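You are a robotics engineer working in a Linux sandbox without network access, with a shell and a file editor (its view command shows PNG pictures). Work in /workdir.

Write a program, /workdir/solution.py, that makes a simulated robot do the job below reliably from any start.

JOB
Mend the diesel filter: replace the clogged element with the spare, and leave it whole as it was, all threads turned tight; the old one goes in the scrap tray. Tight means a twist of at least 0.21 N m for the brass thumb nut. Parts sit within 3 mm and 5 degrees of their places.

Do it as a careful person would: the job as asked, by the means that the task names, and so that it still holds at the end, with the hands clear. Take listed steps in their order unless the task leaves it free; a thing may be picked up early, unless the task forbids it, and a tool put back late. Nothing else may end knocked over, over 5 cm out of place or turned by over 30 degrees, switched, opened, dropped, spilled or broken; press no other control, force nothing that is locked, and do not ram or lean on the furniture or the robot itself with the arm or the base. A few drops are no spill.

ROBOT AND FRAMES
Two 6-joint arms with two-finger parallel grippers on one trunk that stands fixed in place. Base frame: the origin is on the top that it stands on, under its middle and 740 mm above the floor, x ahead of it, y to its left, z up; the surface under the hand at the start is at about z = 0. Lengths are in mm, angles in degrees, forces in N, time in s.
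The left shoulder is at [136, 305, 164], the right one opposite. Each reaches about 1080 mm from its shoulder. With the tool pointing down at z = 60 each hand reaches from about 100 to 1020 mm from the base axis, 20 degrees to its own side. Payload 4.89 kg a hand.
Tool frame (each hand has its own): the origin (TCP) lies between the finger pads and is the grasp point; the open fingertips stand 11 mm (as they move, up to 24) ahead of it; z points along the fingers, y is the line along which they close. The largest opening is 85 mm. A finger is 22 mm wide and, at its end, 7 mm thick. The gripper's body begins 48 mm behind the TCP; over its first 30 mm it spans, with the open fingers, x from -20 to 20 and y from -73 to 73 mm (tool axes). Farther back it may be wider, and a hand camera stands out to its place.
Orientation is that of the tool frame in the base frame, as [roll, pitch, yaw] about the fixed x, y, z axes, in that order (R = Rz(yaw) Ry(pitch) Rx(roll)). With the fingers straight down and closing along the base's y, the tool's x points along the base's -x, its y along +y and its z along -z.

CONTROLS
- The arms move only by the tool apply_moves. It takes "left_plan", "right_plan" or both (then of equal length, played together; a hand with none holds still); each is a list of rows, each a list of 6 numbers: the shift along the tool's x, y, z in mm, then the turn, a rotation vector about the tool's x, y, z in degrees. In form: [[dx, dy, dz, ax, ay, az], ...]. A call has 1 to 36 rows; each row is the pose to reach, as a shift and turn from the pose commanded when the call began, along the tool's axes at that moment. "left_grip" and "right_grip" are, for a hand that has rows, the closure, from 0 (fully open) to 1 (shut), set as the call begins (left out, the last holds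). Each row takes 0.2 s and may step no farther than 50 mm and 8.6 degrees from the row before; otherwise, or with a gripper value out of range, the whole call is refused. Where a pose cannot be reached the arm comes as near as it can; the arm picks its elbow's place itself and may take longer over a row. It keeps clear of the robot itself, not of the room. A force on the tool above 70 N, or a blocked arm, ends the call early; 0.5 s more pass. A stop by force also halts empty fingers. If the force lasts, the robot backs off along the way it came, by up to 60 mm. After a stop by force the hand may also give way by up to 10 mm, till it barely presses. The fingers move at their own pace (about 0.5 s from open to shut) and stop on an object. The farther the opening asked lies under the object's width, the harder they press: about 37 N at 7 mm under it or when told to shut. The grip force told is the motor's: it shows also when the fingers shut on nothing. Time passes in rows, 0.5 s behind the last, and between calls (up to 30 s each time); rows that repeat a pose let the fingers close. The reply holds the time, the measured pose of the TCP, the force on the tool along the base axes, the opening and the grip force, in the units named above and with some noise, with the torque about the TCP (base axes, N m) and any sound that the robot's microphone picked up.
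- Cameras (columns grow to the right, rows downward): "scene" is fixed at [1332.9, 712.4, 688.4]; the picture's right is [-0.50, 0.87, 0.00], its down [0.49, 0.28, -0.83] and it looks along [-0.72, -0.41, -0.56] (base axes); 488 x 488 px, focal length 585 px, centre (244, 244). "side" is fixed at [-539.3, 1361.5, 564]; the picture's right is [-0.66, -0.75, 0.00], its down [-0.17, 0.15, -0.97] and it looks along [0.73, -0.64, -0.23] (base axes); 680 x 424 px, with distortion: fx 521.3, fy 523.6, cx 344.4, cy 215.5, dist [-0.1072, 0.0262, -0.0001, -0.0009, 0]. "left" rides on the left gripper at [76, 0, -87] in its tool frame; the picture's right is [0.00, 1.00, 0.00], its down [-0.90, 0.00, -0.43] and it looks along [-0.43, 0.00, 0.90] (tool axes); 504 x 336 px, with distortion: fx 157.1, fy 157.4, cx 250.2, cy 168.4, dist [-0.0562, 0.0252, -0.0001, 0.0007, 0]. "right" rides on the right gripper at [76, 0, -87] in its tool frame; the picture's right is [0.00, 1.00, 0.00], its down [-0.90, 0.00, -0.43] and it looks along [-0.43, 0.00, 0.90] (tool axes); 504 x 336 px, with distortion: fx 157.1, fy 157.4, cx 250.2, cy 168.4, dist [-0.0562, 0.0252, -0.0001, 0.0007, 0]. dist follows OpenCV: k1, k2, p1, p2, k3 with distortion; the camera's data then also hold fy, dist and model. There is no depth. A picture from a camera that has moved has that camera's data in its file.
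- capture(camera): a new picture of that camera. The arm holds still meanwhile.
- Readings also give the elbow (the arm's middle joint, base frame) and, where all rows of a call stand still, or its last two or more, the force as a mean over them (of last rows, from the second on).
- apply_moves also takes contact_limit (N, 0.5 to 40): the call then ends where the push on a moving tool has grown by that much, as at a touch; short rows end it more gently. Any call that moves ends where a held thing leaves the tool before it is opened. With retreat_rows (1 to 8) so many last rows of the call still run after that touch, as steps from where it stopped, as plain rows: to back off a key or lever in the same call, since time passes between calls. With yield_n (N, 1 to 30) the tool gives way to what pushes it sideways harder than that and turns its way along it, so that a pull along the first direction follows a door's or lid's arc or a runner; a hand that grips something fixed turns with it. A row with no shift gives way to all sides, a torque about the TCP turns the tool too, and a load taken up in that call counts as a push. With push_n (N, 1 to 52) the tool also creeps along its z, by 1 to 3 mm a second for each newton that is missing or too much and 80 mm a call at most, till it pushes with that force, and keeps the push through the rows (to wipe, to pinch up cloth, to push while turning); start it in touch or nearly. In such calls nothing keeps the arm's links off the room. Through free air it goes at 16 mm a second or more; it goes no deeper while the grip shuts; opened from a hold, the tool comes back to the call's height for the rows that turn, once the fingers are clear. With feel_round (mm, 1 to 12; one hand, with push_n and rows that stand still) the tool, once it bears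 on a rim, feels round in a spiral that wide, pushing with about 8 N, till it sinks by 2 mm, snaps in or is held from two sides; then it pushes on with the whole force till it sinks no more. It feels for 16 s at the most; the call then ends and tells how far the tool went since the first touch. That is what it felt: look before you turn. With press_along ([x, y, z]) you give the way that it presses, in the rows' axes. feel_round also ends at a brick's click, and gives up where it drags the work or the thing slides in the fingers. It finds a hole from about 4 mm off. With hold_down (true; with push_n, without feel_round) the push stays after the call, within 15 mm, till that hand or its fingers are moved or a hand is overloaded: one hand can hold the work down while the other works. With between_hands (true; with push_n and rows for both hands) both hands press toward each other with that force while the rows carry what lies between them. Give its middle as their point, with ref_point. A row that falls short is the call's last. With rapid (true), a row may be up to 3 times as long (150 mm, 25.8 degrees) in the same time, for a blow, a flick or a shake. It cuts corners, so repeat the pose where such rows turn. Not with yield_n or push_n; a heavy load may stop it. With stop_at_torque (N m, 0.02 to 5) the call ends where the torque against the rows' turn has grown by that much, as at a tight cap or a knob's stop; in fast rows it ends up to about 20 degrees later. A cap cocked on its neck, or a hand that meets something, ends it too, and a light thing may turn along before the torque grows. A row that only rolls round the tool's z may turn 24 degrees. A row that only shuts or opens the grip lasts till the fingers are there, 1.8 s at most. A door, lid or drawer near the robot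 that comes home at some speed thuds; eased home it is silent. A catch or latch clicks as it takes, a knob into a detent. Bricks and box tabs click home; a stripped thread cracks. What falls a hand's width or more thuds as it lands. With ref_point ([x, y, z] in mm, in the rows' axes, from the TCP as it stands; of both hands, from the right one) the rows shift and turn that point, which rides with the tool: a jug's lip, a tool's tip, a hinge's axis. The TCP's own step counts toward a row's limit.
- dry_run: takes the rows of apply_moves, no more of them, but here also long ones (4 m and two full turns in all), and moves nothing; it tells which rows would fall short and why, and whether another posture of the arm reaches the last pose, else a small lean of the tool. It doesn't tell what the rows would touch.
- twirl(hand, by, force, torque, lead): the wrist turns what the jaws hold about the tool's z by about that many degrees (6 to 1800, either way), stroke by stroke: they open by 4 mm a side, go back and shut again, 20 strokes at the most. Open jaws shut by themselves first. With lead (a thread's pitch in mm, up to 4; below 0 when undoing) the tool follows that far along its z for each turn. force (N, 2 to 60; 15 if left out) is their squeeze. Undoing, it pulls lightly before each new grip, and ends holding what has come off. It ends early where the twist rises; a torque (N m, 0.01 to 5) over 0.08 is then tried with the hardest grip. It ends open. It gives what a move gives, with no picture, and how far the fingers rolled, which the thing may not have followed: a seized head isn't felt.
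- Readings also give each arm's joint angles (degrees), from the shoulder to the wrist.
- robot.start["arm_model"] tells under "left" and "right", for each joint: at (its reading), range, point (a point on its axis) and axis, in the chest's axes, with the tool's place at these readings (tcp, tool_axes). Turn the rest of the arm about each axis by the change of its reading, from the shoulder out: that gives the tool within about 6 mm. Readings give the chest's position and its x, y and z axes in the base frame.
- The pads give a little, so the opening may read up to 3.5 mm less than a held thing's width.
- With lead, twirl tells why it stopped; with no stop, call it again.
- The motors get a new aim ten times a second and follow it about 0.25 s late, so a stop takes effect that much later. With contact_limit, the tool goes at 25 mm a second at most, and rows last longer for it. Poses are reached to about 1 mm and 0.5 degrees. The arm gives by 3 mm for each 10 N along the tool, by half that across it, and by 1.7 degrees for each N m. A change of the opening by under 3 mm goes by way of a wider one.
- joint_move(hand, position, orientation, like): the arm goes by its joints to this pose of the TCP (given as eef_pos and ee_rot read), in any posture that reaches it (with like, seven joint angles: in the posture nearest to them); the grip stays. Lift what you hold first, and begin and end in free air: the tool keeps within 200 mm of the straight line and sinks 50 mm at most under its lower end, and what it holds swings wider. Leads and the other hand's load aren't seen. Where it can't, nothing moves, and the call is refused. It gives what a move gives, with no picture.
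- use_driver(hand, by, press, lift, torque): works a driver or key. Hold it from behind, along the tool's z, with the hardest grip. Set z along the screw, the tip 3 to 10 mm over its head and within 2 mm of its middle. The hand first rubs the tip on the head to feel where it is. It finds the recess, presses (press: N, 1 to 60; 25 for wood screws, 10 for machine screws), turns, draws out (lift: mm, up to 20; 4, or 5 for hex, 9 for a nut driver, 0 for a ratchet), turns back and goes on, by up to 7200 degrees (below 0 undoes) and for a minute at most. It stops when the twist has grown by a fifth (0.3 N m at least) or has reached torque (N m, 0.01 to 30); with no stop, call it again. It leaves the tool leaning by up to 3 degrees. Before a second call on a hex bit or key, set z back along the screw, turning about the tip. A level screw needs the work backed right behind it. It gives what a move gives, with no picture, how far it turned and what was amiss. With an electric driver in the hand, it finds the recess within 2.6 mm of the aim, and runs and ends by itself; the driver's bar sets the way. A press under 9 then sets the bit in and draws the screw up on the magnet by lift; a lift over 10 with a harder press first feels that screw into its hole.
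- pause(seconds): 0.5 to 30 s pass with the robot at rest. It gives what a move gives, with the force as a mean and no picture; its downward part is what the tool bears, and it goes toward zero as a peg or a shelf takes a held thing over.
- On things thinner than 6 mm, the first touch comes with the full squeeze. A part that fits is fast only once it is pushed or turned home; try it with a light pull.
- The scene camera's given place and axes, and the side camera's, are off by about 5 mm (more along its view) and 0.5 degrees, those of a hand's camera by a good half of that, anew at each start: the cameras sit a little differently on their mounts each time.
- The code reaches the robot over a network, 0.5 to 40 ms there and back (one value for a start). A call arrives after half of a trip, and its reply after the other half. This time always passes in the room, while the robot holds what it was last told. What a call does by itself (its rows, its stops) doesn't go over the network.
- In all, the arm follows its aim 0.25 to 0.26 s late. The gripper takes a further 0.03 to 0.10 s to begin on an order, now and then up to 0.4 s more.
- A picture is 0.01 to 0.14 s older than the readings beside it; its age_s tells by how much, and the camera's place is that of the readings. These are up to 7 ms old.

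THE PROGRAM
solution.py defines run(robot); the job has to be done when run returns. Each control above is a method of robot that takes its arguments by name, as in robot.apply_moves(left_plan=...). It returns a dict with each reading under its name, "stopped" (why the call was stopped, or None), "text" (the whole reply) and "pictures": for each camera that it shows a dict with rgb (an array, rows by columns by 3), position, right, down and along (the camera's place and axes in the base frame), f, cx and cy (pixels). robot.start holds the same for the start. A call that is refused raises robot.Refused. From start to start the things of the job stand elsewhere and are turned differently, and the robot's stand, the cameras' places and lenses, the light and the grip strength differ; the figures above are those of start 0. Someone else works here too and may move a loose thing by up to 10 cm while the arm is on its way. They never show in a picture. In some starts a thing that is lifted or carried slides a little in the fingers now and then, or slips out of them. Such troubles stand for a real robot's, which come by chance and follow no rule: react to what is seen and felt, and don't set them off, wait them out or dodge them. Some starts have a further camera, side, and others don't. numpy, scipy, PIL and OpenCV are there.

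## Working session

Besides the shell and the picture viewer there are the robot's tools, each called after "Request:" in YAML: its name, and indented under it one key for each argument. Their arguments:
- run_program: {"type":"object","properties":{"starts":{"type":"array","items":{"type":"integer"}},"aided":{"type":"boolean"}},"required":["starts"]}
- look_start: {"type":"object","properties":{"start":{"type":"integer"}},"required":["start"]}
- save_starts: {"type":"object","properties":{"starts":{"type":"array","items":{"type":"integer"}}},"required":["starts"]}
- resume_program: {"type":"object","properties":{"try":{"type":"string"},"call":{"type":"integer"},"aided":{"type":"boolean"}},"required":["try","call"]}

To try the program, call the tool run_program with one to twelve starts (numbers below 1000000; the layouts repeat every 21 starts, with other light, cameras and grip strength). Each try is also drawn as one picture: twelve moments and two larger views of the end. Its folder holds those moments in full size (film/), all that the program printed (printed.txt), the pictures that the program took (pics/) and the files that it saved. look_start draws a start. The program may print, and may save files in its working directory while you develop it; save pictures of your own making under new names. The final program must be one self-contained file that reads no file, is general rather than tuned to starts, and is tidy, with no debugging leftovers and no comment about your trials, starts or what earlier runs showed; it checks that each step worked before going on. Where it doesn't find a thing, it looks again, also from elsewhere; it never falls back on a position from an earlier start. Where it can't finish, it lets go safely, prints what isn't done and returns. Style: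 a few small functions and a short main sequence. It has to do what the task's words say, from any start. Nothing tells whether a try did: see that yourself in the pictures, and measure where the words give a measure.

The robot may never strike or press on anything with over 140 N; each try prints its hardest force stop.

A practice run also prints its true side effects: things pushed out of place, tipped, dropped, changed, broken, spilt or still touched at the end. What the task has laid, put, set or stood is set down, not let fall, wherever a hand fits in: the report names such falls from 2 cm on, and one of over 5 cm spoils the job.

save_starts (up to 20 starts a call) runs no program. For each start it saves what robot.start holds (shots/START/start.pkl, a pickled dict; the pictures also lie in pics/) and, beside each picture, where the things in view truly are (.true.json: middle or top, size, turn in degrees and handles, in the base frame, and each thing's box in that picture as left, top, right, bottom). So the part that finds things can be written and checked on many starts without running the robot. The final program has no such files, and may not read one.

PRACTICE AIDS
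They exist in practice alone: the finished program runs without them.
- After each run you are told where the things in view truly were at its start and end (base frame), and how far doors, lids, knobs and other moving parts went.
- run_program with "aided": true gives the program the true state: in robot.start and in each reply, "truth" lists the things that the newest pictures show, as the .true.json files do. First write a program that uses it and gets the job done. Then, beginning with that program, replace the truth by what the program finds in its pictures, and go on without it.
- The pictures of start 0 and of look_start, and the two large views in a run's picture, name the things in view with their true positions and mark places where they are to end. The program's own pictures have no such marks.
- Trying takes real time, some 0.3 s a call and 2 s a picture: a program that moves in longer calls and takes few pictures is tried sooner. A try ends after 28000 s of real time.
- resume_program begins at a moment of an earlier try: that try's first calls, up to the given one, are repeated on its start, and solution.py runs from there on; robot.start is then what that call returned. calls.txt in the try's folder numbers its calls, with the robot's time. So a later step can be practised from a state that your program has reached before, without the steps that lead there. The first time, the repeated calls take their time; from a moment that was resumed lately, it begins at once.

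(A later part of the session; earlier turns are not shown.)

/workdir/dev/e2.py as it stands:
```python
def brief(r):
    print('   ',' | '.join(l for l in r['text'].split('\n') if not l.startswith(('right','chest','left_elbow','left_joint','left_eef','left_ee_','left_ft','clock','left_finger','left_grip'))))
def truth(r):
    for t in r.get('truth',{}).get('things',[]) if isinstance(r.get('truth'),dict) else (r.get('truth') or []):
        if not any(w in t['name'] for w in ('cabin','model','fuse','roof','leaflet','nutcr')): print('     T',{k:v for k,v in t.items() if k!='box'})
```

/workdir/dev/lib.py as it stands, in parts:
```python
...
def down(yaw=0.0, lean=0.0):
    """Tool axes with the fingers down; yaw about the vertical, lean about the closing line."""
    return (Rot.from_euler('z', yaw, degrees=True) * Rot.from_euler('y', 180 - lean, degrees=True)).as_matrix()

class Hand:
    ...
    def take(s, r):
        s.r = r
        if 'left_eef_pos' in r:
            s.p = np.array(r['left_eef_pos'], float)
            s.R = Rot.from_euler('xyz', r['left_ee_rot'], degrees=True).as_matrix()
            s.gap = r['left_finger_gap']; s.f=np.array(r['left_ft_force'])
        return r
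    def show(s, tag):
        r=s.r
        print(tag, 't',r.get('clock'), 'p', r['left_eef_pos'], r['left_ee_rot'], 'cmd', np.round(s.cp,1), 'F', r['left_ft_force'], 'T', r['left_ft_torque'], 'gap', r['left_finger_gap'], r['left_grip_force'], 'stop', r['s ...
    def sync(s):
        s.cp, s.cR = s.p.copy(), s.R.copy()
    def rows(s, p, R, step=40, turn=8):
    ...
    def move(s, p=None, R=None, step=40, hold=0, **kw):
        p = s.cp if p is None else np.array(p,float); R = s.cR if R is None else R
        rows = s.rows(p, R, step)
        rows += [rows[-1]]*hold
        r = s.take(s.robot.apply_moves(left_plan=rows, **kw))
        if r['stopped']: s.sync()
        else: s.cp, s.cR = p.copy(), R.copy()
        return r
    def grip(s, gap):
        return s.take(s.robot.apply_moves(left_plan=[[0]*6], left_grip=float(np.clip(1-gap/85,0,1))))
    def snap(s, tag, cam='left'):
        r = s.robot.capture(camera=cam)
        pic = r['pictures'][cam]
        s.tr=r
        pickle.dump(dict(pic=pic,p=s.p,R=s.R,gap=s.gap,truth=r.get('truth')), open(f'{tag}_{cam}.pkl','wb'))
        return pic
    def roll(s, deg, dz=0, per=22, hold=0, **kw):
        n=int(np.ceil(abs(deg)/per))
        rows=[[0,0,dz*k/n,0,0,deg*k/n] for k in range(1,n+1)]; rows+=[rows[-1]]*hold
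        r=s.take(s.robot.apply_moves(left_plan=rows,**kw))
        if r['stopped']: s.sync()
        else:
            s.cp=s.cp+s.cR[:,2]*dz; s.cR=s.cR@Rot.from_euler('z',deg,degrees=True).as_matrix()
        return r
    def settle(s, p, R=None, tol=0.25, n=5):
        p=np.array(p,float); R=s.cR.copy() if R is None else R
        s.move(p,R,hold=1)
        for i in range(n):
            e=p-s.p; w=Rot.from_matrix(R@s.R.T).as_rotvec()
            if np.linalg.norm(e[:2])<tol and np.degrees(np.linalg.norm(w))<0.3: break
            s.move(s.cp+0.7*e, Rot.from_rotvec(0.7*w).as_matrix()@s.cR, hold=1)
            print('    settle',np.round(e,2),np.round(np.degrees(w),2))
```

```bash
cd /workdir; grep -v "scrap tray\|    settle\|clogged" runs/007_start0/printed.txt | sed -e 's/stopped in row \([0-9]*\) (left hand): the force on the tool changed.*got/CONTACT\1/' -e 's/ q \[.*//' -e "s/'size.*'yaw'//" | cut -c1-230 | grep -v "mean None"; head -30 runs/007_start0/printed.txt | grep settle
```

```text
0 0 [830.1 320.1 200. ] ins t 332.5 p [828.7, 318.7, 179.2] [179.7, 0.2, 179.8] cmd [831.5 319.9 178.2] F [1.1, 1.9, -1.3] T [0.08, -0.02, -0.01] gap 43.7 18.0 stop None
     mean [0.3, 1.49, -0.29]
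1 0 [831.  320.3 200.1] ins t 343.2 p [832.1, 320.0, 179.4] [179.9, 0.0, 179.8] cmd [834.6 320.7 178.3] F [-3.0, -0.5, 0.0] T [-0.05, 0.11, 0.04] gap 43.7 17.3 stop None
     mean [-1.95, -0.5, -0.47]
2 0 [831.8 320.6 199.8] ins t 354.1 p [832.3, 318.9, 180.4] [180.0, -0.3, 179.8] cmd [835.1 319.4 178.6] F [-1.1, 1.3, 0.4] T [0.04, 0.02, -0.01] gap 43.7 18.1 stop None
     mean [-0.93, 1.43, -0.24]
3 0 [833.2 320.1 199.6] ins t 364.8 p [833.1, 319.4, 180.1] [-179.9, -0.5, 179.8] cmd [836.1 320.4 178.6] F [-2.9, -0.8, -1.4] T [0.02, 0.09, 0.01] gap 43.7 17.3 stop None
     mean [-2.02, 0.83, -0.04]
4 0 [834.5 320.  200.7] ins t 375.5 p [833.6, 319.8, 180.6] [-179.8, 0.0, 179.8] cmd [837.1 320.7 178.5] F [-1.6, 0.2, -0.8] T [0.0, 0.13, 0.0] gap 43.4 16.7 stop None
     mean [-2.34, 0.73, -0.42]
6 0 [835.8 320.  199.9] ins t 386.2 p [835.4, 320.4, 179.7] [-179.6, -0.2, 179.8] cmd [838.6 321.6 178.3] F [-1.5, -0.8, -0.5] T [-0.08, 0.1, 0.02] gap 43.4 16.9 stop None
     mean [-2.06, -1.57, -0.13]
-1 0 [829.7 319.1 199.5] ins t 395.4 p [829.7, 319.3, 193.2] [179.9, 0.1, -180.0] cmd [829.7 319.3 193.2] F [-0.2, -0.2, 0.6] T [-0.03, 0.02, -0.01] gap 43.4 16.8 stop CONTACT8
-2 0 [828.5 319.  200.1] ins t 403.8 p [829.0, 320.1, 193.2] [-179.7, 0.0, 180.0] cmd [829.  320.1 193.2] F [-0.6, 0.5, 0.0] T [-0.01, 0.0, 0.01] gap 43.4 16.3 stop CONTACT8
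-3 0 [826.7 320.1 200.3] ins t 412.2 p [827.0, 319.9, 193.2] [179.8, -0.3, -180.0] cmd [827.  319.9 193.2] F [-1.0, -0.2, -0.3] T [0.03, -0.01, 0.0] gap 43.4 16.5 stop CONTACT7
0 1 [830.1 320.9 199.6] ins t 417.8 p [830.3, 321.7, 192.8] [179.9, 0.1, 180.0] cmd [830.3 321.7 192.8] F [-0.6, -0.3, 0.8] T [-0.03, -0.02, -0.01] gap 43.4 16.6 stop CONTACT7
0 2 [830.2 321.9 199.2] ins t 425.5 p [830.1, 321.6, 193.0] [179.9, 0.2, 180.0] cmd [830.1 321.6 193. ] F [0.5, -0.1, -0.2] T [0.01, 0.0, 0.02] gap 43.4 16.6 stop CONTACT8
0 3 [830.  322.9 200. ] ins t 432.2 p [830.2, 323.3, 193.0] [179.9, 0.2, 180.0] cmd [830.2 323.3 193. ] F [0.3, 0.2, 0.9] T [-0.02, 0.03, 0.0] gap 43.4 16.2 stop CONTACT8
0 -2 [829.9 317.8 199.8] ins t 438.2 p [829.3, 318.8, 193.1] [179.9, 0.2, 180.0] cmd [829.3 318.8 193.1] F [-0.2, 0.4, 0.0] T [-0.01, -0.03, 0.02] gap 43.4 16.3 stop CONTACT9
0 -3 [828.7 316.5 200.1] ins t 446.8 p [830.3, 316.7, 193.2] [179.8, -0.5, 180.0] cmd [830.3 316.7 193.2] F [0.2, 0.2, 1.2] T [-0.02, -0.03, 0.03] gap 43.4 16.4 stop CONTACT9
     T {'name': 'spare', 'centre': [827.0, 317.0, 167.0], : 49.0, 'tilt': 7, 'foot_top_z': [132.0, 203.0]}
     T {'name': 'filter cover', 'centre': [480.0, 302.0, 41.0], : 179.0, 'tilt': 0, 'foot_top_z': [0.0, 81.0]}
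     T {'name': 'brass thumb nut', 'centre': [789.0, 450.0, 8.0], : 175.0, 'tilt': 0, 'foot_top_z': [0.0, 15.0]}
ins t 454.5 p [830.7, 319.5, 192.8] [180.0, 0.2, 180.0] cmd [830.7 319.5 192.8] F [0.3, 0.0, 0.4] T [0.0, -0.03, 0.0] gap 43.4 16.3 stop CONTACT3
ins t 455.8 p [830.3, 319.8, 192.8] [180.0, 0.2, 180.0] cmd [830.3 319.8 192.8] F [0.5, 0.6, 1.8] T [-0.03, -0.03, 0.01] gap 43.4 15.7 stop CONTACT4
     T {'name': 'spare', 'centre': [829.0, 320.0, 162.0], : 49.0, 'tilt': 6, 'foot_top_z': [127.0, 197.0]}
     T {'name': 'filter cover', 'centre': [480.0, 302.0, 41.0], : 179.0, 'tilt': 0, 'foot_top_z': [0.0, 81.0]}
     T {'name': 'brass thumb nut', 'centre': [789.0, 450.0, 8.0], : 175.0, 'tilt': 0, 'foot_top_z': [0.0, 15.0]}
     T {'name': 'spare', 'centre': [774.0, 259.0, 21.0], : -95.0, 'tilt': 90, 'foot_top_z': [-10.0, 52.0]}
     T {'name': 'filter cover', 'centre': [480.0, 302.0, 41.0], : 179.0, 'tilt': 0, 'foot_top_z': [0.0, 81.0]}
     T {'name': 'brass thumb nut', 'centre': [789.0, 450.0, 8.0], : 175.0, 'tilt': 0, 'foot_top_z': [0.0, 15.0]}
ring t 469.7 p [498.7, 431.2, 26.4] [180.0, 0.2, 180.0] cmd [499.9 430.9  26.5] F [-0.7, 0.0, 0.0] T [-0.03, -0.01, 0.0] gap 32.4 21.6 stop None
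0 0 [830.5 319.6 160.7] ins t 483.2 p [830.1, 319.8, 143.4] [179.7, 0.1, 179.8] cmd [830.8 320.3 143. ] F [-0.4, 0.3, 0.3] T [-0.03, 0.03, 0.04] gap 32.4 21.0 stop None
     mean [0.33, -0.09, -0.1]
1 0 [830.4 320.  159.8] ins t 493.3 p [830.4, 319.9, 142.0] [-179.9, 0.0, 180.0] cmd [830.9 319.7 143. ] F [0.7, -0.7, -1.2] T [0.01, 0.02, 0.02] gap 32.4 21.7 stop None
     mean [-0.13, 0.32, 0.12]
2 0 [831.9 319.9 160.2] ins t 501.9 p [832.0, 320.9, 155.3] [-179.9, 0.0, -180.0] cmd [832.  320.9 155.3] F [-1.1, -0.3, 0.7] T [0.01, 0.0, -0.04] gap 32.4 21.4 stop CONTACT6
3 0 [832.8 320.1 160.3] ins t 507.1 p [832.9, 320.1, 155.4] [-179.9, 0.0, 179.9] cmd [832.9 320.1 155.4] F [0.2, 0.2, 0.8] T [0.01, 0.02, 0.03] gap 32.4 21.4 stop CONTACT6
6 0 [836.1 320.3 160.6] ins t 515.2 p [837.1, 320.2, 155.4] [179.6, -0.3, -179.5] cmd [837.1 320.2 155.4] F [0.6, -0.8, -0.2] T [0.01, -0.02, 0.0] gap 32.4 21.2 stop CONTACT7
-1 0 [829.2 319.1 159.8] ins t 524.7 p [829.5, 319.8, 142.1] [-179.9, 0.0, -180.0] cmd [830.2 319.5 142. ] F [0.1, 0.5, -0.8] T [-0.04, 0.01, 0.03] gap 32.4 21.6 stop None
     mean [-0.06, -0.01, -0.07]
-2 0 [828.3 320.  160.5] ins t 534.8 p [829.1, 320.6, 141.3] [-179.9, 0.0, -180.0] cmd [830.  320.8 141.5] F [0.9, -0.3, -0.5] T [0.05, -0.01, 0.01] gap 32.4 21.5 stop None
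     mean [0.44, -0.13, -0.19]
-3 0 [826.6 319.8 160.3] ins t 543.5 p [826.8, 319.5, 155.3] [179.8, 0.4, -180.0] cmd [826.8 319.5 155.3] F [0.4, -0.3, 0.5] T [-0.02, 0.0, 0.0] gap 32.4 21.3 stop CONTACT7
0 1 [830.1 321.  159.5] ins t 548.1 p [830.6, 321.0, 154.2] [-179.9, -0.1, 180.0] cmd [830.6 321.  154.2] F [-0.5, -0.8, 0.6] T [0.02, 0.04, -0.03] gap 32.4 21.4 stop CONTACT8
0 2 [830.9 322.  159.4] ins t 556.4 p [829.8, 321.1, 154.3] [179.9, -0.1, 179.9] cmd [829.8 321.1 154.3] F [-0.4, -0.4, 0.5] T [0.01, -0.01, 0.01] gap 32.4 21.7 stop CONTACT7
0 3 [829.5 322.3 160.3] ins t 564.8 p [829.3, 323.1, 154.0] [-179.8, 0.1, -179.8] cmd [829.3 323.1 154. ] F [-1.0, 0.7, 1.4] T [-0.02, 0.01, 0.02] gap 32.4 21.6 stop CONTACT7
0 -2 [829.9 318.2 159.5] ins t 568.5 p [830.2, 318.0, 153.8] [-179.8, 0.1, -179.8] cmd [830.2 318.  153.8] F [0.0, -0.7, -0.6] T [-0.01, 0.02, 0.02] gap 32.4 21.5 stop CONTACT7
0 -3 [830.1 317.8 159.8] ins t 577.1 p [829.7, 318.9, 152.6] [-180.0, 0.0, -179.9] cmd [829.7 318.9 152.6] F [-0.8, 1.1, 0.7] T [0.02, 0.04, 0.01] gap 32.4 21.8 stop CONTACT8
     T {'name': 'spare', 'centre': [774.0, 259.0, 21.0], : -95.0, 'tilt': 90, 'foot_top_z': [-10.0, 52.0]}
     T {'name': 'pressure ring', 'centre': [830.0, 319.0, 141.0], : 180.0, 'tilt': 0, 'foot_top_z': [135.0, 147.0]}
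     T {'name': 'filter cover', 'centre': [480.0, 302.0, 41.0], : 179.0, 'tilt': 0, 'foot_top_z': [0.0, 81.0]}
     T {'name': 'brass thumb nut', 'centre': [789.0, 450.0, 8.0], : 175.0, 'tilt': 0, 'foot_top_z': [0.0, 15.0]}
ins t 585.9 p [830.4, 320.3, 114.7] [-180.0, 0.0, -179.9] cmd [830.2 320.5 115.3] F [-0.8, -0.1, -0.4] T [-0.02, 0.0, 0.01] gap 32.4 21.8 stop None
     T {'name': 'spare', 'centre': [774.0, 259.0, 21.0], : -95.0, 'tilt': 90, 'foot_top_z': [-10.0, 52.0]}
     T {'name': 'pressure ring', 'centre': [830.0, 320.0, 41.0], : -179.0, 'tilt': 0, 'foot_top_z': [35.0, 47.0]}
     T {'name': 'filter cover', 'centre': [480.0, 302.0, 41.0], : 179.0, 'tilt': 0, 'foot_top_z': [0.0, 81.0]}
     T {'name': 'brass thumb nut', 'centre': [789.0, 450.0, 8.0], : 175.0, 'tilt': 0, 'foot_top_z': [0.0, 15.0]}
cover t 595.1 p [479.9, 301.3, 74.6] [-180.0, 0.0, -179.9] cmd [479.8 300.5  75.4] F [1.3, 0.3, -0.7] T [0.02, 0.02, -0.03] gap 58.6 21.4 stop None
0 0 [829.9 320.1 127.8] ins t 608.2 p [830.0, 319.8, 109.6] [-180.0, 0.0, -179.9] cmd [830.  319.8 109.6] F [0.1, 0.1, 0.4] T [0.03, 0.0, 0.03] gap 58.6 21.7 stop CONTACT16
1 0 [830.4 318.9 128.2] ins t 618.0 p [831.4, 320.0, 113.2] [-180.0, -0.2, 179.8] cmd [831.4 320.  113.2] F [-0.4, -0.2, -1.9] T [0.02, 0.0, 0.0] gap 58.6 21.6 stop CONTACT12
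2 0 [832.8 319.9 128.5] ins t 626.4 p [831.8, 320.2, 122.7] [179.8, 0.2, -179.7] cmd [831.8 320.2 122.7] F [-1.6, -0.6, -1.1] T [0.0, 0.01, -0.05] gap 58.6 21.4 stop CONTACT6
3 0 [833.1 319.8 127.2] ins t 629.8 p [833.4, 319.4, 124.3] [-180.0, -0.2, 179.7] cmd [833.4 319.4 124.3] F [-1.3, 0.9, 0.5] T [-0.04, -0.03, 0.0] gap 58.6 21.2 stop CONTACT5
-1 0 [828.3 320.3 128.1] ins t 637.7 p [829.8, 320.2, 122.9] [180.0, -0.2, 179.7] cmd [829.8 320.2 122.9] F [1.3, 0.2, 0.0] T [0.0, 0.0, 0.02] gap 58.6 21.9 stop CONTACT6
-2 0 [826.9 319.8 127.5] ins t 645.5 p [827.4, 320.6, 125.1] [179.8, 0.2, 179.7] cmd [827.4 320.6 125.1] F [-0.2, 0.1, -0.5] T [0.01, -0.04, 0.01] gap 58.6 21.0 stop CONTACT5
-3 0 [826.8 320.4 128.3] ins t 653.4 p [826.6, 320.4, 125.0] [-180.0, 0.0, 179.9] cmd [826.6 320.4 125. ] F [-0.7, -0.3, 0.5] T [0.01, 0.0, -0.02] gap 58.6 22.0 stop CONTACT6
0 1 [830.4 321.2 128.5] ins t 661.4 p [830.3, 320.9, 123.0] [-180.0, 0.0, 179.9] cmd [830.3 320.9 123. ] F [0.6, -0.9, -0.5] T [0.02, -0.01, 0.0] gap 58.6 21.6 stop CONTACT7
0 2 [829.8 322.7 128. ] ins t 669.1 p [829.9, 322.3, 124.3] [179.7, 0.0, -179.6] cmd [829.9 322.3 124.3] F [-0.3, 0.4, -1.5] T [-0.01, 0.03, -0.02] gap 58.6 21.3 stop CONTACT5
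0 3 [830.1 323.6 128. ] ins t 677.1 p [830.5, 321.4, 123.4] [-179.9, 0.3, 179.9] cmd [830.5 321.4 123.4] F [0.6, 0.2, -0.7] T [0.02, 0.02, -0.03] gap 58.6 21.5 stop CONTACT6
0 -2 [829.4 317.7 128.6] ins t 685.1 p [830.8, 318.6, 123.2] [-179.9, 0.2, -179.6] cmd [830.8 318.6 123.2] F [-0.5, 1.4, -1.2] T [0.0, -0.03, -0.03] gap 58.6 21.4 stop CONTACT6
0 -3 [830.3 316.9 127.4] ins t 692.8 p [830.3, 317.6, 124.3] [179.7, -0.1, -179.6] cmd [830.3 317.6 124.3] F [-0.1, 0.9, -0.8] T [0.02, 0.01, 0.01] gap 58.6 21.7 stop CONTACT5
ins t 702.7 p [830.2, 319.3, 109.3] [-179.9, 0.0, 179.9] cmd [830.2 319.3 109.3] F [-0.8, 0.7, 0.2] T [-0.01, -0.02, 0.04] gap 58.6 21.1 stop CONTACT16
     T {'name': 'spare', 'centre': [774.0, 259.0, 21.0], : -95.0, 'tilt': 90, 'foot_top_z': [-10.0, 52.0]}
     T {'name': 'filter cover', 'centre': [830.0, 319.0, 76.0], : 179.0, 'tilt': 0, 'foot_top_z': [35.0, 116.0]}
     T {'name': 'brass thumb nut', 'centre': [789.0, 450.0, 8.0], : 175.0, 'tilt': 0, 'foot_top_z': [0.0, 15.0]}
nut t 714.2 p [788.7, 449.6, 26.1] [-180.0, -0.2, -180.0] cmd [789.8 449.4  26.6] F [0.4, 0.0, -0.5] T [-0.02, 0.0, -0.01] gap 27.1 0.0 stop None
     T {'name': 'spare', 'centre': [774.0, 259.0, 21.0], : -95.0, 'tilt': 90, 'foot_top_z': [-10.0, 52.0]}
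     T {'name': 'filter cover', 'centre': [830.0, 319.0, 76.0], : 179.0, 'tilt': 0, 'foot_top_z': [35.0, 116.0]}
     T {'name': 'brass thumb nut', 'centre': [874.0, 425.0, 8.0], : 172.0, 'tilt': 0, 'foot_top_z': [0.0, 15.0]}
    settle [ 1.2  0.5 -2. ] [ 0.1 -0.1  0.2]
    settle [ 0.4 -1.  -0.3] [ 0.1 -0.1 -0.3]
    settle [ 0.6  0.4 -0.2] [ 0.1 -0.   0.2]
    settle [ 3.6  0.6 -2. ] [-0.2  0.2  0.2]
    settle [ 1.1  0.1 -0.8] [ 0.1 -0.3 -0.3]
    settle [ 0.1 -0.4 -0.7] [-0.2  0.2  0.2]
    settle [-0.4  0.6  0.4] [ 0.5 -0.   0.2]
    settle [0.8 0.1 0.7] [ 0.1 -0.3 -0.3]
    settle [ 2.4 -0.3 -1. ] [-0.2  0.2  0.2]
    settle [ 0.5  0.7 -0.5] [ 0.1 -0.3  0.2]
    settle [ 1.  -0.1 -0.3] [ 0.1 -0.3 -0.3]
    settle [ 0.3 -0.6 -0.2] [ 0.3  0.4 -0.3]
    settle [ 0.2 -0.5  0. ] [-0.2  0.2  0.2]
    settle [ 3.   0.9 -0.8] [ 0.1 -0.3  0.2]
    settle [ 1.4 -0.3 -0.6] [-0.2  0.2 -0.3]
    settle [-0.1  0.3 -0.3] [-0.1  0.2  0.2]
    settle [ 0.3 -0.4 -0.4] [ 0.1 -0.3  0.2]
    settle [-0.2  0.   0.1] [-0.1  0.2 -0.3]
    settle [ 2.8  1.  -1.7] [ 0.1 -0.3  0.2]
    settle [ 1.2 -0.1  0.8] [-0.1  0.2 -0.3]
    settle [ 1.  -0.2 -0.1] [-0.1  0.2  0.2]
    settle [-0.2  0.3 -0.1] [ 0.1 -0.3  0.2]
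```

```bash
cd /workdir; tail -3 runs/007_start0/calls.txt; python3 - <<'EOF'
s=open('dev/lib.py').read()
a=s.index("    def show"); b=s.index("    def sync")
s=s[:a]+'''    def show(s, tag):
        r=s.r
        extra={k:v for k,v in r.items() if not k.startswith(('left','right','chest','clock','text','stopped','truth','pictures'))}
        print(tag, 't',r.get('clock'), r['left_eef_pos'], r['left_ee_rot'], 'F', r.get('left_mean force',r['left_ft_force']), 'T', r['left_ft_torque'], 'gap', r['left_finger_gap'], r['left_grip_force'], (r['stopped'] or '').replace('the force on the tool changed by as much as was asked; the commanded pose now lies on the row\\'s line, as far along as the tool got','CONTACT'), extra or '')
'''+s[b:]
s=s.replace("            print('    settle',np.round(e,2),np.round(np.degrees(w),2))\n","")
open('dev/lib.py','w').write(s)
s=open('dev/e2.py').read()
s=s[:s.index('def truth')]+'''def truth(r, *names):
    for t in r.get('truth',{}).get('things',[]) if isinstance(r.get('truth'),dict) else (r.get('truth') or []):
        if any(w in t['name'] for w in names): print('     T',t['name'],t.get('centre'),t['yaw'],t.get('tilt'),t.get('foot_top_z'))
'''
open('dev/e2.py','w').write(s)
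EOF
cat > dev/e3.py <<'EOF'
def run(robot):
    h=Hand(robot)
    h.move([830,320,200],down(0),left_grip=0.4); h.move([874,425,200]); h.move([874,425,60]); h.settle([874,425,27]); h.grip(20); h.show('nut')
    h.move([874,425,180]); h.move([830,320,180]); h.roll(-160); h.settle([832,321.5,160],down(160)); h.snap('n9'); truth(h.tr,'nut'); h.show('over')
    r=h.take(robot.apply_moves(left_plan=[[0]*6]*2,push_n=8,feel_round=4)); h.show('feel'); brief(r); h.sync()
    h.snap('n10'); truth(h.tr,'brass')
    for i in range(9):
        r=h.roll(320,dz=1.25*320/360,stop_at_torque=0.12,push_n=4,hold=1); h.show('stroke'); h.sync()
        h.snap(f'k{i}'); truth(h.tr,'brass')
        if r['stopped']: break
        h.grip(42); h.roll(-320); h.settle([830,320,h.p[2]+1],down(160)); h.grip(20); h.show('regrip')
    brief(r)
    for i in range(30):
        h.roll(2,per=1,hold=1); T=[]
        for k in range(4): T.append(h.take(robot.pause(seconds=0.5))['left_ft_torque'][2])
        h.show(f'tight {np.mean(T):.3f}')
        if i%5==4: h.snap(f'k{i}'); truth(h.tr,'brass')
EOF
cat dev/lib.py dev/e2.py dev/e3.py > solution.py
```

```text
481 717.7 s apply_moves
482 718.6 s apply_moves
483 718.7 s capture
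```

Request:
resume_program:
  try: "007_start0"
  call: 482
  aided: true

```text
start 0: the program ran to its end; ended at 907 s after 180 calls; force stops 0; side effects: none; picture: runs/008_start0/film.png
truly, at the start (base frame, mm): spare middle [940.0, 355.0, 32.0], turned 54.0 degrees; filter cover middle [830.0, 320.0, 76.0], turned -180.0 degrees; brass thumb nut middle [830.0, 320.0, 124.0], turned -180.0 degrees; scrap tray top [694.0, 372.0, 4.0], turned -7.0 degrees; model boat leaflet middle [469.0, -20.0, 133.0], turned -90.0 degrees; cabin roof middle [322.0, -20.0, 21.0], turned -90.0 degrees; model hull middle [205.0, -20.0, 26.0], turned -90.0 degrees; red cabin middle [290.0, 280.0, 21.0], turned -90.0 degrees; blue cabin middle [290.0, 390.0, 17.0], turned -90.0 degrees
truly, at the end (base frame, mm): spare middle [776.0, 256.0, 22.0], turned -90.0 degrees; pressure ring middle [830.0, 321.0, 41.0], turned 178.0 degrees; filter cover middle [563.0, 230.0, 41.0], turned 175.0 degrees; brass thumb nut middle [789.0, 450.0, 8.0], turned 175.0 degrees; clogged element middle [695.0, 372.0, 36.0], turned 180.0 degrees; scrap tray top [693.0, 372.0, 4.0], turned -7.0 degrees; scrap tray middle [693.0, 372.0, 15.0], turned 173.0 degrees; diesel filter leaflet middle [831.0, 143.0, 133.0], turned 180.0 degrees; model boat leaflet middle [469.0, -20.0, 133.0], turned -90.0 degrees; cabin roof middle [322.0, -20.0, 21.0], turned -90.0 degrees; model hull middle [205.0, -20.0, 26.0], turned -90.0 degrees; fuse box leaflet middle [820.0, -81.0, 133.0], turned 0.0 degrees; red cabin middle [290.0, 280.0, 21.0], turned -90.0 degrees
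13.5] F [0.02, 0.18, 0.07] T [0.02, 0.0, 0.02] gap 20.5 0.2  
tight -0.000 t 820.1 [830.9, 322.8, 80.8] [-179.6, 0.4, -115.6] F [-0.05, 0.22, 0.22] T [0.0, -0.01, -0.02] gap 20.5 0.0  
tight 0.018 t 825.2 [830.6, 321.9, 81.0] [-179.9, 0.5, -117.8] F [-0.09, 0.4, 0.17] T [-0.01, -0.01, 0.04] gap 20.5 0.0  
tight 0.013 t 830.3 [830.6, 321.9, 81.0] [-179.9, 0.5, -119.6] F [0.08, -0.24, 0.24] T [-0.03, -0.02, 0.0] gap 20.5 0.0  
     T brass thumb nut [789.0, 450.0, 8.0] 175.0 0 [0.0, 15.0]
tight -0.005 t 835.5 [831.0, 321.1, 80.9] [-179.9, 0.5, -121.5] F [-0.05, -0.05, -0.03] T [0.01, 0.01, 0.0] gap 20.5 0.0  
tight 0.005 t 840.6 [831.0, 321.1, 80.9] [-179.9, 0.5, -123.5] F [0.31, 0.36, 0.14] T [0.0, 0.01, 0.01] gap 20.5 0.2  
tight 0.015 t 845.7 [831.7, 321.4, 80.8] [-179.9, 0.5, -125.7] F [-0.02, -0.23, 0.28] T [0.03, 0.01, 0.01] gap 20.5 0.1  
tight -0.002 t 850.8 [831.3, 322.6, 80.7] [-179.9, 0.5, -127.5] F [-0.06, 0.15, -0.19] T [0.0, 0.01, 0.05] gap 20.5 0.2  
tight -0.003 t 856.0 [831.2, 322.6, 80.6] [-179.9, 0.5, -129.6] F [0.11, -0.1, 0.26] T [-0.01, -0.02, -0.01] gap 20.5 0.0  
     T brass thumb nut [789.0, 450.0, 8.0] 175.0 0 [0.0, 15.0]
tight 0.000 t 861.1 [831.2, 322.6, 80.6] [-179.9, 0.5, -131.4] F [0.1, 0.17, -0.14] T [0.0, -0.01, -0.01] gap 20.5 0.1  
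tight 0.003 t 866.2 [832.0, 323.1, 80.8] [-179.9, 0.5, -133.7] F [0.22, -0.26, 0.25] T [0.0, 0.0, 0.01] gap 20.5 0.0  
tight 0.003 t 871.4 [832.5, 322.2, 80.8] [-179.9, 0.5, -135.5] F [-0.47, 0.48, 2.7] T [-0.04, -0.01, 0.01] gap 20.5 0.0  
tight 0.007 t 876.5 [831.1, 322.3, 80.6] [-179.9, 0.5, -137.5] F [0.1, -0.12, 0.32] T [0.0, 0.02, 0.01] gap 20.5 0.0  
tight 0.005 t 881.6 [831.1, 322.3, 80.6] [-179.9, 0.5, -139.4] F [-0.13, -0.14, 0.04] T [-0.01, 0.02, 0.0] gap 20.5 0.0  
     T brass thumb nut [789.0, 450.0, 8.0] 175.0 0 [0.0, 15.0]
tight 0.018 t 886.7 [831.2, 322.2, 80.6] [-179.8, 0.5, -141.6] F [-0.52, 0.01, 2.75] T [-0.03, 0.05, 0.01] gap 20.5 0.2  
tight 0.003 t 891.9 [831.8, 322.6, 80.9] [-180.0, 0.5, -143.7] F [0.08, -0.24, 0.23] T [0.0, -0.02, 0.01] gap 20.5 0.0  
tight -0.002 t 897.0 [831.8, 322.6, 80.9] [180.0, 0.5, -145.5] F [0.23, 0.07, 0.01] T [0.0, 0.01, 0.02] gap 20.5 0.0  
tight -0.007 t 902.1 [832.1, 322.1, 81.1] [-180.0, 0.5, -147.7] F [-0.11, 0.08, -0.25] T [0.02, 0.02, -0.03] gap 20.5 0.1  
tight 0.018 t 907.2 [831.3, 321.6, 81.1] [-180.0, 0.5, -149.5] F [0.18, 0.18, 0.14] T [-0.01, 0.03, 0.0] gap 20.5 0.1  
     T brass thumb nut [789.0, 450.0, 8.0] 175.0 0 [0.0, 15.0]
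```

```bash
cd /workdir; cut -c1-420 runs/008_start0/printed.txt
```

```text
nut t 728.9 [873.3, 425.5, 28.4] [-179.9, 0.1, -180.0] F [-0.12, -0.4, -0.22] T [-0.01, 0.03, 0.0] gap 20.5 0.0  
     T brass thumb nut [789.0, 450.0, 8.0] 175.0 0 [0.0, 15.0]
     T nutcracker [1270.0, 260.0, 196.0] 180.0 0 [160.0, 232.0]
over t 738.9 [832.2, 322.0, 160.3] [179.9, 0.0, -20.0] F [-0.1, 0.2, 0.5] T [-0.04, 0.0, 0.01] gap 20.5 0.1  
feel t 751.5 [831.6, 322.1, 80.8] [-179.7, -0.3, -20.0] F [-0.22, -0.03, 1.46] T [-0.05, -0.05, -0.01] gap 20.5 0.0  
    left_mean force: [-0.22, -0.03, 1.46] | left joints allow a turn about the tool's z of: [330.0, -10.0]
     T brass thumb nut [789.0, 450.0, 8.0] 175.0 0 [0.0, 15.0]
stroke t 753.4 [831.1, 322.3, 80.8] [-179.7, 0.4, -89.5] F [-0.2, 0.4, 1.4] T [0.0, -0.01, -0.07] gap 20.5 0.2 stopped in row 5 (left hand): the torque grew by the amount asked; the commanded pose is now the measured one 
     T brass thumb nut [789.0, 450.0, 8.0] 175.0 0 [0.0, 15.0]
    left joints allow a turn about the tool's z of: [260.0, -80.0] | stopped in row 5 (left hand): the torque grew by the amount asked; the commanded pose is now the measured one
tight -0.003 t 758.5 [831.5, 322.4, 80.8] [-179.7, 0.3, -91.7] F [0.28, -0.11, 0.08] T [-0.01, 0.03, -0.02] gap 20.5 0.1  
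tight 0.010 t 763.7 [831.9, 322.6, 81.3] [-179.7, 0.3, -93.5] F [0.11, 0.17, -0.12] T [-0.01, 0.02, -0.01] gap 20.5 0.2  
tight 0.005 t 768.8 [831.6, 322.5, 81.1] [-179.7, 0.3, -95.6] F [0.22, 0.18, 0.23] T [0.01, 0.01, 0.02] gap 20.5 0.0  
tight 0.013 t 773.9 [831.9, 321.5, 81.0] [-179.7, 0.3, -97.5] F [0.12, 0.14, 0.11] T [0.0, -0.05, 0.03] gap 20.5 0.0  
tight 0.005 t 779.0 [831.1, 321.7, 80.9] [-179.7, 0.3, -99.7] F [-0.05, -0.21, -0.14] T [0.01, 0.01, -0.02] gap 20.5 0.0  
     T brass thumb nut [789.0, 450.0, 8.0] 175.0 0 [0.0, 15.0]
tight -0.005 t 784.2 [831.7, 322.4, 80.9] [-179.7, 0.3, -101.5] F [-0.12, -0.22, 0.06] T [0.03, -0.03, 0.02] gap 20.5 0.1  
tight 0.000 t 789.3 [831.7, 322.4, 80.9] [-179.7, 0.3, -103.7] F [-0.14, 0.06, -0.18] T [0.01, 0.0, 0.02] gap 20.5 0.0  
tight -0.007 t 794.4 [832.2, 322.6, 81.0] [-179.7, 0.3, -105.6] F [0.01, 0.08, 0.0] T [-0.02, -0.04, 0.01] gap 20.5 0.0  
tight 0.013 t 799.5 [831.4, 322.1, 80.9] [-179.7, 0.3, -107.4] F [-0.11, 0.2, 0.04] T [0.05, 0.02, -0.02] gap 20.5 0.1  
tight 0.010 t 804.7 [831.3, 322.1, 80.9] [-179.7, 0.3, -109.4] F [0.04, 0.1, 0.04] T [0.01, 0.03, -0.01] gap 20.5 0.1  
     T brass thumb nut [789.0, 450.0, 8.0] 175.0 0 [0.0, 15.0]
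tight 0.020 t 809.8 [830.9, 322.9, 80.8] [-179.6, 0.4, -111.7] F [-0.02, 0.13, 0.3] T [-0.02, -0.02, 0.02] gap 20.5 0.0  
tight 0.017 t 814.9 [830.9, 322.9, 80.8] [-179.6, 0.4, -113.5] F [0.02, 0.18, 0.07] T [0.02, 0.0, 0.02] gap 20.5 0.2  
tight -0.000 t 820.1 [830.9, 322.8, 80.8] [-179.6, 0.4, -115.6] F [-0.05, 0.22, 0.22] T [0.0, -0.01, -0.02] gap 20.5 0.0  
tight 0.018 t 825.2 [830.6, 321.9, 81.0] [-179.9, 0.5, -117.8] F [-0.09, 0.4, 0.17] T [-0.01, -0.01, 0.04] gap 20.5 0.0  
tight 0.013 t 830.3 [830.6, 321.9, 81.0] [-179.9, 0.5, -119.6] F [0.08, -0.24, 0.24] T [-0.03, -0.02, 0.0] gap 20.5 0.0  
     T brass thumb nut [789.0, 450.0, 8.0] 175.0 0 [0.0, 15.0]
tight -0.005 t 835.5 [831.0, 321.1, 80.9] [-179.9, 0.5, -121.5] F [-0.05, -0.05, -0.03] T [0.01, 0.01, 0.0] gap 20.5 0.0  
tight 0.005 t 840.6 [831.0, 321.1, 80.9] [-179.9, 0.5, -123.5] F [0.31, 0.36, 0.14] T [0.0, 0.01, 0.01] gap 20.5 0.2  
tight 0.015 t 845.7 [831.7, 321.4, 80.8] [-179.9, 0.5, -125.7] F [-0.02, -0.23, 0.28] T [0.03, 0.01, 0.01] gap 20.5 0.1  
tight -0.002 t 850.8 [831.3, 322.6, 80.7] [-179.9, 0.5, -127.5] F [-0.06, 0.15, -0.19] T [0.0, 0.01, 0.05] gap 20.5 0.2  
tight -0.003 t 856.0 [831.2, 322.6, 80.6] [-179.9, 0.5, -129.6] F [0.11, -0.1, 0.26] T [-0.01, -0.02, -0.01] gap 20.5 0.0  
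     T brass thumb nut [789.0, 450.0, 8.0] 175.0 0 [0.0, 15.0]
tight 0.000 t 861.1 [831.2, 322.6, 80.6] [-179.9, 0.5, -131.4] F [0.1, 0.17, -0.14] T [0.0, -0.01, -0.01] gap 20.5 0.1  
tight 0.003 t 866.2 [832.0, 323.1, 80.8] [-179.9, 0.5, -133.7] F [0.22, -0.26, 0.25] T [0.0, 0.0, 0.01] gap 20.5 0.0  
tight 0.003 t 871.4 [832.5, 322.2, 80.8] [-179.9, 0.5, -135.5] F [-0.47, 0.48, 2.7] T [-0.04, -0.01, 0.01] gap 20.5 0.0  
tight 0.007 t 876.5 [831.1, 322.3, 80.6] [-179.9, 0.5, -137.5] F [0.1, -0.12, 0.32] T [0.0, 0.02, 0.01] gap 20.5 0.0  
tight 0.005 t 881.6 [831.1, 322.3, 80.6] [-179.9, 0.5, -139.4] F [-0.13, -0.14, 0.04] T [-0.01, 0.02, 0.0] gap 20.5 0.0  
     T brass thumb nut [789.0, 450.0, 8.0] 175.0 0 [0.0, 15.0]
tight 0.018 t 886.7 [831.2, 322.2, 80.6] [-179.8, 0.5, -141.6] F [-0.52, 0.01, 2.75] T [-0.03, 0.05, 0.01] gap 20.5 0.2  
tight 0.003 t 891.9 [831.8, 322.6, 80.9] [-180.0, 0.5, -143.7] F [0.08, -0.24, 0.23] T [0.0, -0.02, 0.01] gap 20.5 0.0  
tight -0.002 t 897.0 [831.8, 322.6, 80.9] [180.0, 0.5, -145.5] F [0.23, 0.07, 0.01] T [0.0, 0.01, 0.02] gap 20.5 0.0  
tight -0.007 t 902.1 [832.1, 322.1, 81.1] [-180.0, 0.5, -147.7] F [-0.11, 0.08, -0.25] T [0.02, 0.02, -0.03] gap 20.5 0.1  
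tight 0.018 t 907.2 [831.3, 321.6, 81.1] [-180.0, 0.5, -149.5] F [0.18, 0.18, 0.14] T [-0.01, 0.03, 0.0] gap 20.5 0.1  
     T brass thumb nut [789.0, 450.0, 8.0] 175.0 0 [0.0, 15.0]
```

```bash
cd /workdir; cat > dev/e3.py <<'EOF'
def torque(h,n=4):
    return np.mean([h.take(h.robot.pause(seconds=0.5))['left_ft_torque'][2] for k in range(n)])
def run(robot):
    h=Hand(robot)
    h.move([830,320,300],down(0)); h.move([830,320,170],left_grip=0.5); h.roll(160); h.settle([830,320,142],down(-160)); h.grip(20); h.show('grip')
    for i in range(8):
        h.roll(-2,per=1,hold=1); h.show(f'break {torque(h,2):.3f}')
    h.roll(-304,dz=-1.25*304/360,hold=1); h.show('stroke')
    z=142+1.1
    for i in range(8):
        h.grip(42); h.roll(320); h.move([830,320,z],hold=1); h.grip(20); h.show(' regrip')
        h.roll(-320,dz=-1.25*320/360,hold=1); h.show('stroke'); z+=1.11
        if i>=4:
            r=h.move(h.cp+[0,0,4],step=1,contact_limit=5,hold=2); h.show('  pull')
            if not r['stopped']: break
    h.move([830,320,170],step=5); h.snap('n8'); truth(h.tr,'brass')
    h.settle([832,321.5,160],down(160)); h.snap('n9'); truth(h.tr,'brass'); h.show('over')
    r=h.take(robot.apply_moves(left_plan=[[0]*6]*2,push_n=8,feel_round=4)); h.show('feel'); brief(r); h.sync()
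    h.snap('n10'); truth(h.tr,'brass')
    for i in range(9):
        r=h.roll(320,dz=1.25*320/360,stop_at_torque=0.12,push_n=4,hold=1); h.show('stroke'); h.sync()
        h.snap(f'k{i}'); truth(h.tr,'brass')
        if r['stopped']: break
        h.grip(42); h.roll(-320); h.settle([830,320,h.p[2]+0.5],down(160)); h.grip(20); h.show(' regrip')
    h.grip(42); z=h.p[2]; h.move([830,320,z],down(90)); h.settle([830,320,z],down(90)); h.grip(20)
    for i in range(30):
        h.roll(3,per=1.5,hold=1); h.show(f'tight {torque(h,2):.3f}')
    h.snap(f'k'); truth(h.tr,'brass')
EOF
cat dev/lib.py dev/e2.py dev/e3.py > solution.py
```

```text
(no output)
```

Request:
run_program:
  starts: [0]
  aided: true

```text
start 0: the program ran to its end; ended at 306 s after 240 calls; force stops 0; side effects: diesel cover is still touched; diesel nut is still touched; picture: runs/009_start0/film.png
truly, at the start (base frame, mm): spare middle [940.0, 355.0, 32.0], turned 54.0 degrees; filter cover middle [830.0, 320.0, 76.0], turned -180.0 degrees; brass thumb nut middle [830.0, 320.0, 124.0], turned -180.0 degrees; scrap tray top [694.0, 372.0, 4.0], turned -7.0 degrees; model boat leaflet middle [469.0, -20.0, 133.0], turned -90.0 degrees; cabin roof middle [322.0, -20.0, 21.0], turned -90.0 degrees; model hull middle [205.0, -20.0, 26.0], turned -90.0 degrees; red cabin middle [290.0, 280.0, 21.0], turned -90.0 degrees; blue cabin middle [290.0, 390.0, 17.0], turned -90.0 degrees
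truly, at the end (base frame, mm): spare middle [940.0, 355.0, 32.0], turned 54.0 degrees; filter cover middle [830.0, 320.0, 76.0], turned -146.0 degrees; brass thumb nut middle [830.0, 320.0, 124.0], turned -14.0 degrees; scrap tray top [694.0, 372.0, 4.0], turned -7.0 degrees; diesel filter leaflet middle [831.0, 143.0, 133.0], turned 180.0 degrees; scrap tray middle [694.0, 372.0, 15.0], turned 173.0 degrees; model boat leaflet middle [469.0, -20.0, 133.0], turned -90.0 degrees; cabin roof middle [322.0, -20.0, 21.0], turned -90.0 degrees; model hull middle [205.0, -20.0, 26.0], turned -90.0 degrees; fuse box leaflet middle [820.0, -81.0, 133.0], turned 0.0 degrees; nutcracker middle [1270.0, 260.0, 196.0], turned 180.0 degrees; red cabin middle [290.0, 280.0, 21.0], turned -90.0 degrees
.9, -0.1, -123.0] F [-3.55, -1.13, 2.52] T [-0.01, -0.04, 0.02] gap 30.9 36.4  
tight 0.020 t 249.6 [829.9, 320.1, 139.4] [-179.9, -0.1, -125.9] F [0.2, -0.13, 0.27] T [-0.01, -0.03, 0.03] gap 30.9 36.8  
tight 0.030 t 252.7 [829.9, 320.1, 139.4] [-179.9, -0.1, -128.8] F [3.49, 1.2, 0.09] T [-0.04, 0.01, 0.05] gap 30.9 36.2  
tight 0.060 t 255.8 [829.9, 320.1, 139.4] [-179.9, -0.1, -131.9] F [-0.3, -0.06, 2.64] T [0.0, 0.02, 0.05] gap 30.9 37.3  
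tight 0.030 t 258.9 [829.9, 320.1, 139.4] [-179.9, -0.1, -134.9] F [1.93, -2.04, 2.53] T [0.04, 0.02, 0.03] gap 30.9 36.6  
tight 0.040 t 262.1 [829.9, 320.1, 139.4] [-179.9, -0.1, -137.8] F [0.11, -0.14, 0.0] T [0.01, 0.03, 0.02] gap 30.9 36.7  
tight 0.055 t 265.2 [829.9, 320.0, 139.4] [-180.0, -0.1, -140.6] F [-0.12, 0.1, 0.05] T [0.0, -0.02, 0.04] gap 30.9 36.7  
tight 0.040 t 268.3 [829.9, 320.0, 139.4] [180.0, -0.1, -143.8] F [-0.01, 0.01, 0.07] T [0.01, 0.01, 0.04] gap 30.9 36.7  
tight 0.080 t 271.4 [829.9, 320.0, 139.4] [-180.0, -0.1, -146.6] F [0.13, 0.2, 0.13] T [-0.02, -0.03, 0.07] gap 30.9 36.4  
tight 0.055 t 274.5 [829.9, 320.0, 139.4] [-180.0, -0.1, -149.9] F [-0.11, -0.04, 2.59] T [0.0, 0.05, 0.05] gap 30.9 36.7  
tight 0.070 t 277.7 [829.9, 320.0, 139.4] [-180.0, -0.1, -152.7] F [-0.08, -0.23, 0.06] T [-0.02, -0.01, 0.06] gap 30.9 36.5  
tight 0.075 t 280.8 [829.9, 320.0, 139.4] [-180.0, 0.0, -155.7] F [-0.48, -0.06, 2.57] T [-0.01, -0.01, 0.08] gap 30.9 36.4  
tight 0.085 t 283.9 [829.9, 320.0, 139.4] [-180.0, 0.0, -158.8] F [0.12, -0.37, 3.02] T [0.0, -0.03, 0.09] gap 30.9 37.0  
tight 0.040 t 287.0 [829.9, 320.0, 139.4] [-180.0, 0.0, -161.6] F [0.41, -0.59, 0.25] T [-0.01, 0.04, 0.05] gap 30.9 36.7  
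tight 0.055 t 290.1 [829.9, 320.0, 139.4] [180.0, 0.0, -164.9] F [-0.01, -0.13, 0.3] T [-0.04, -0.01, 0.06] gap 30.9 37.2  
tight 0.090 t 293.3 [829.9, 320.0, 139.4] [180.0, 0.0, -167.7] F [-2.39, 2.19, 0.27] T [-0.02, -0.01, 0.08] gap 30.9 36.5  
tight 0.065 t 296.4 [829.9, 320.0, 139.4] [-180.0, 0.0, -170.7] F [0.4, -0.18, 0.07] T [0.03, 0.01, 0.08] gap 30.9 36.9  
tight 0.050 t 299.5 [829.9, 320.0, 139.4] [180.0, -0.1, -173.9] F [-3.26, -1.06, 0.12] T [0.0, -0.04, 0.03] gap 30.9 36.1  
tight 0.080 t 302.6 [829.9, 320.0, 139.4] [180.0, 0.0, -176.8] F [0.08, 0.05, -0.02] T [0.01, 0.01, 0.08] gap 30.9 36.5  
tight 0.085 t 305.7 [829.9, 320.0, 139.4] [180.0, 0.0, -179.7] F [-2.45, 2.27, 0.45] T [-0.04, -0.03, 0.08] gap 30.9 36.6  
     T brass thumb nut [830.0, 320.0, 124.0] -14.0 0 [116.0, 131.0]
```

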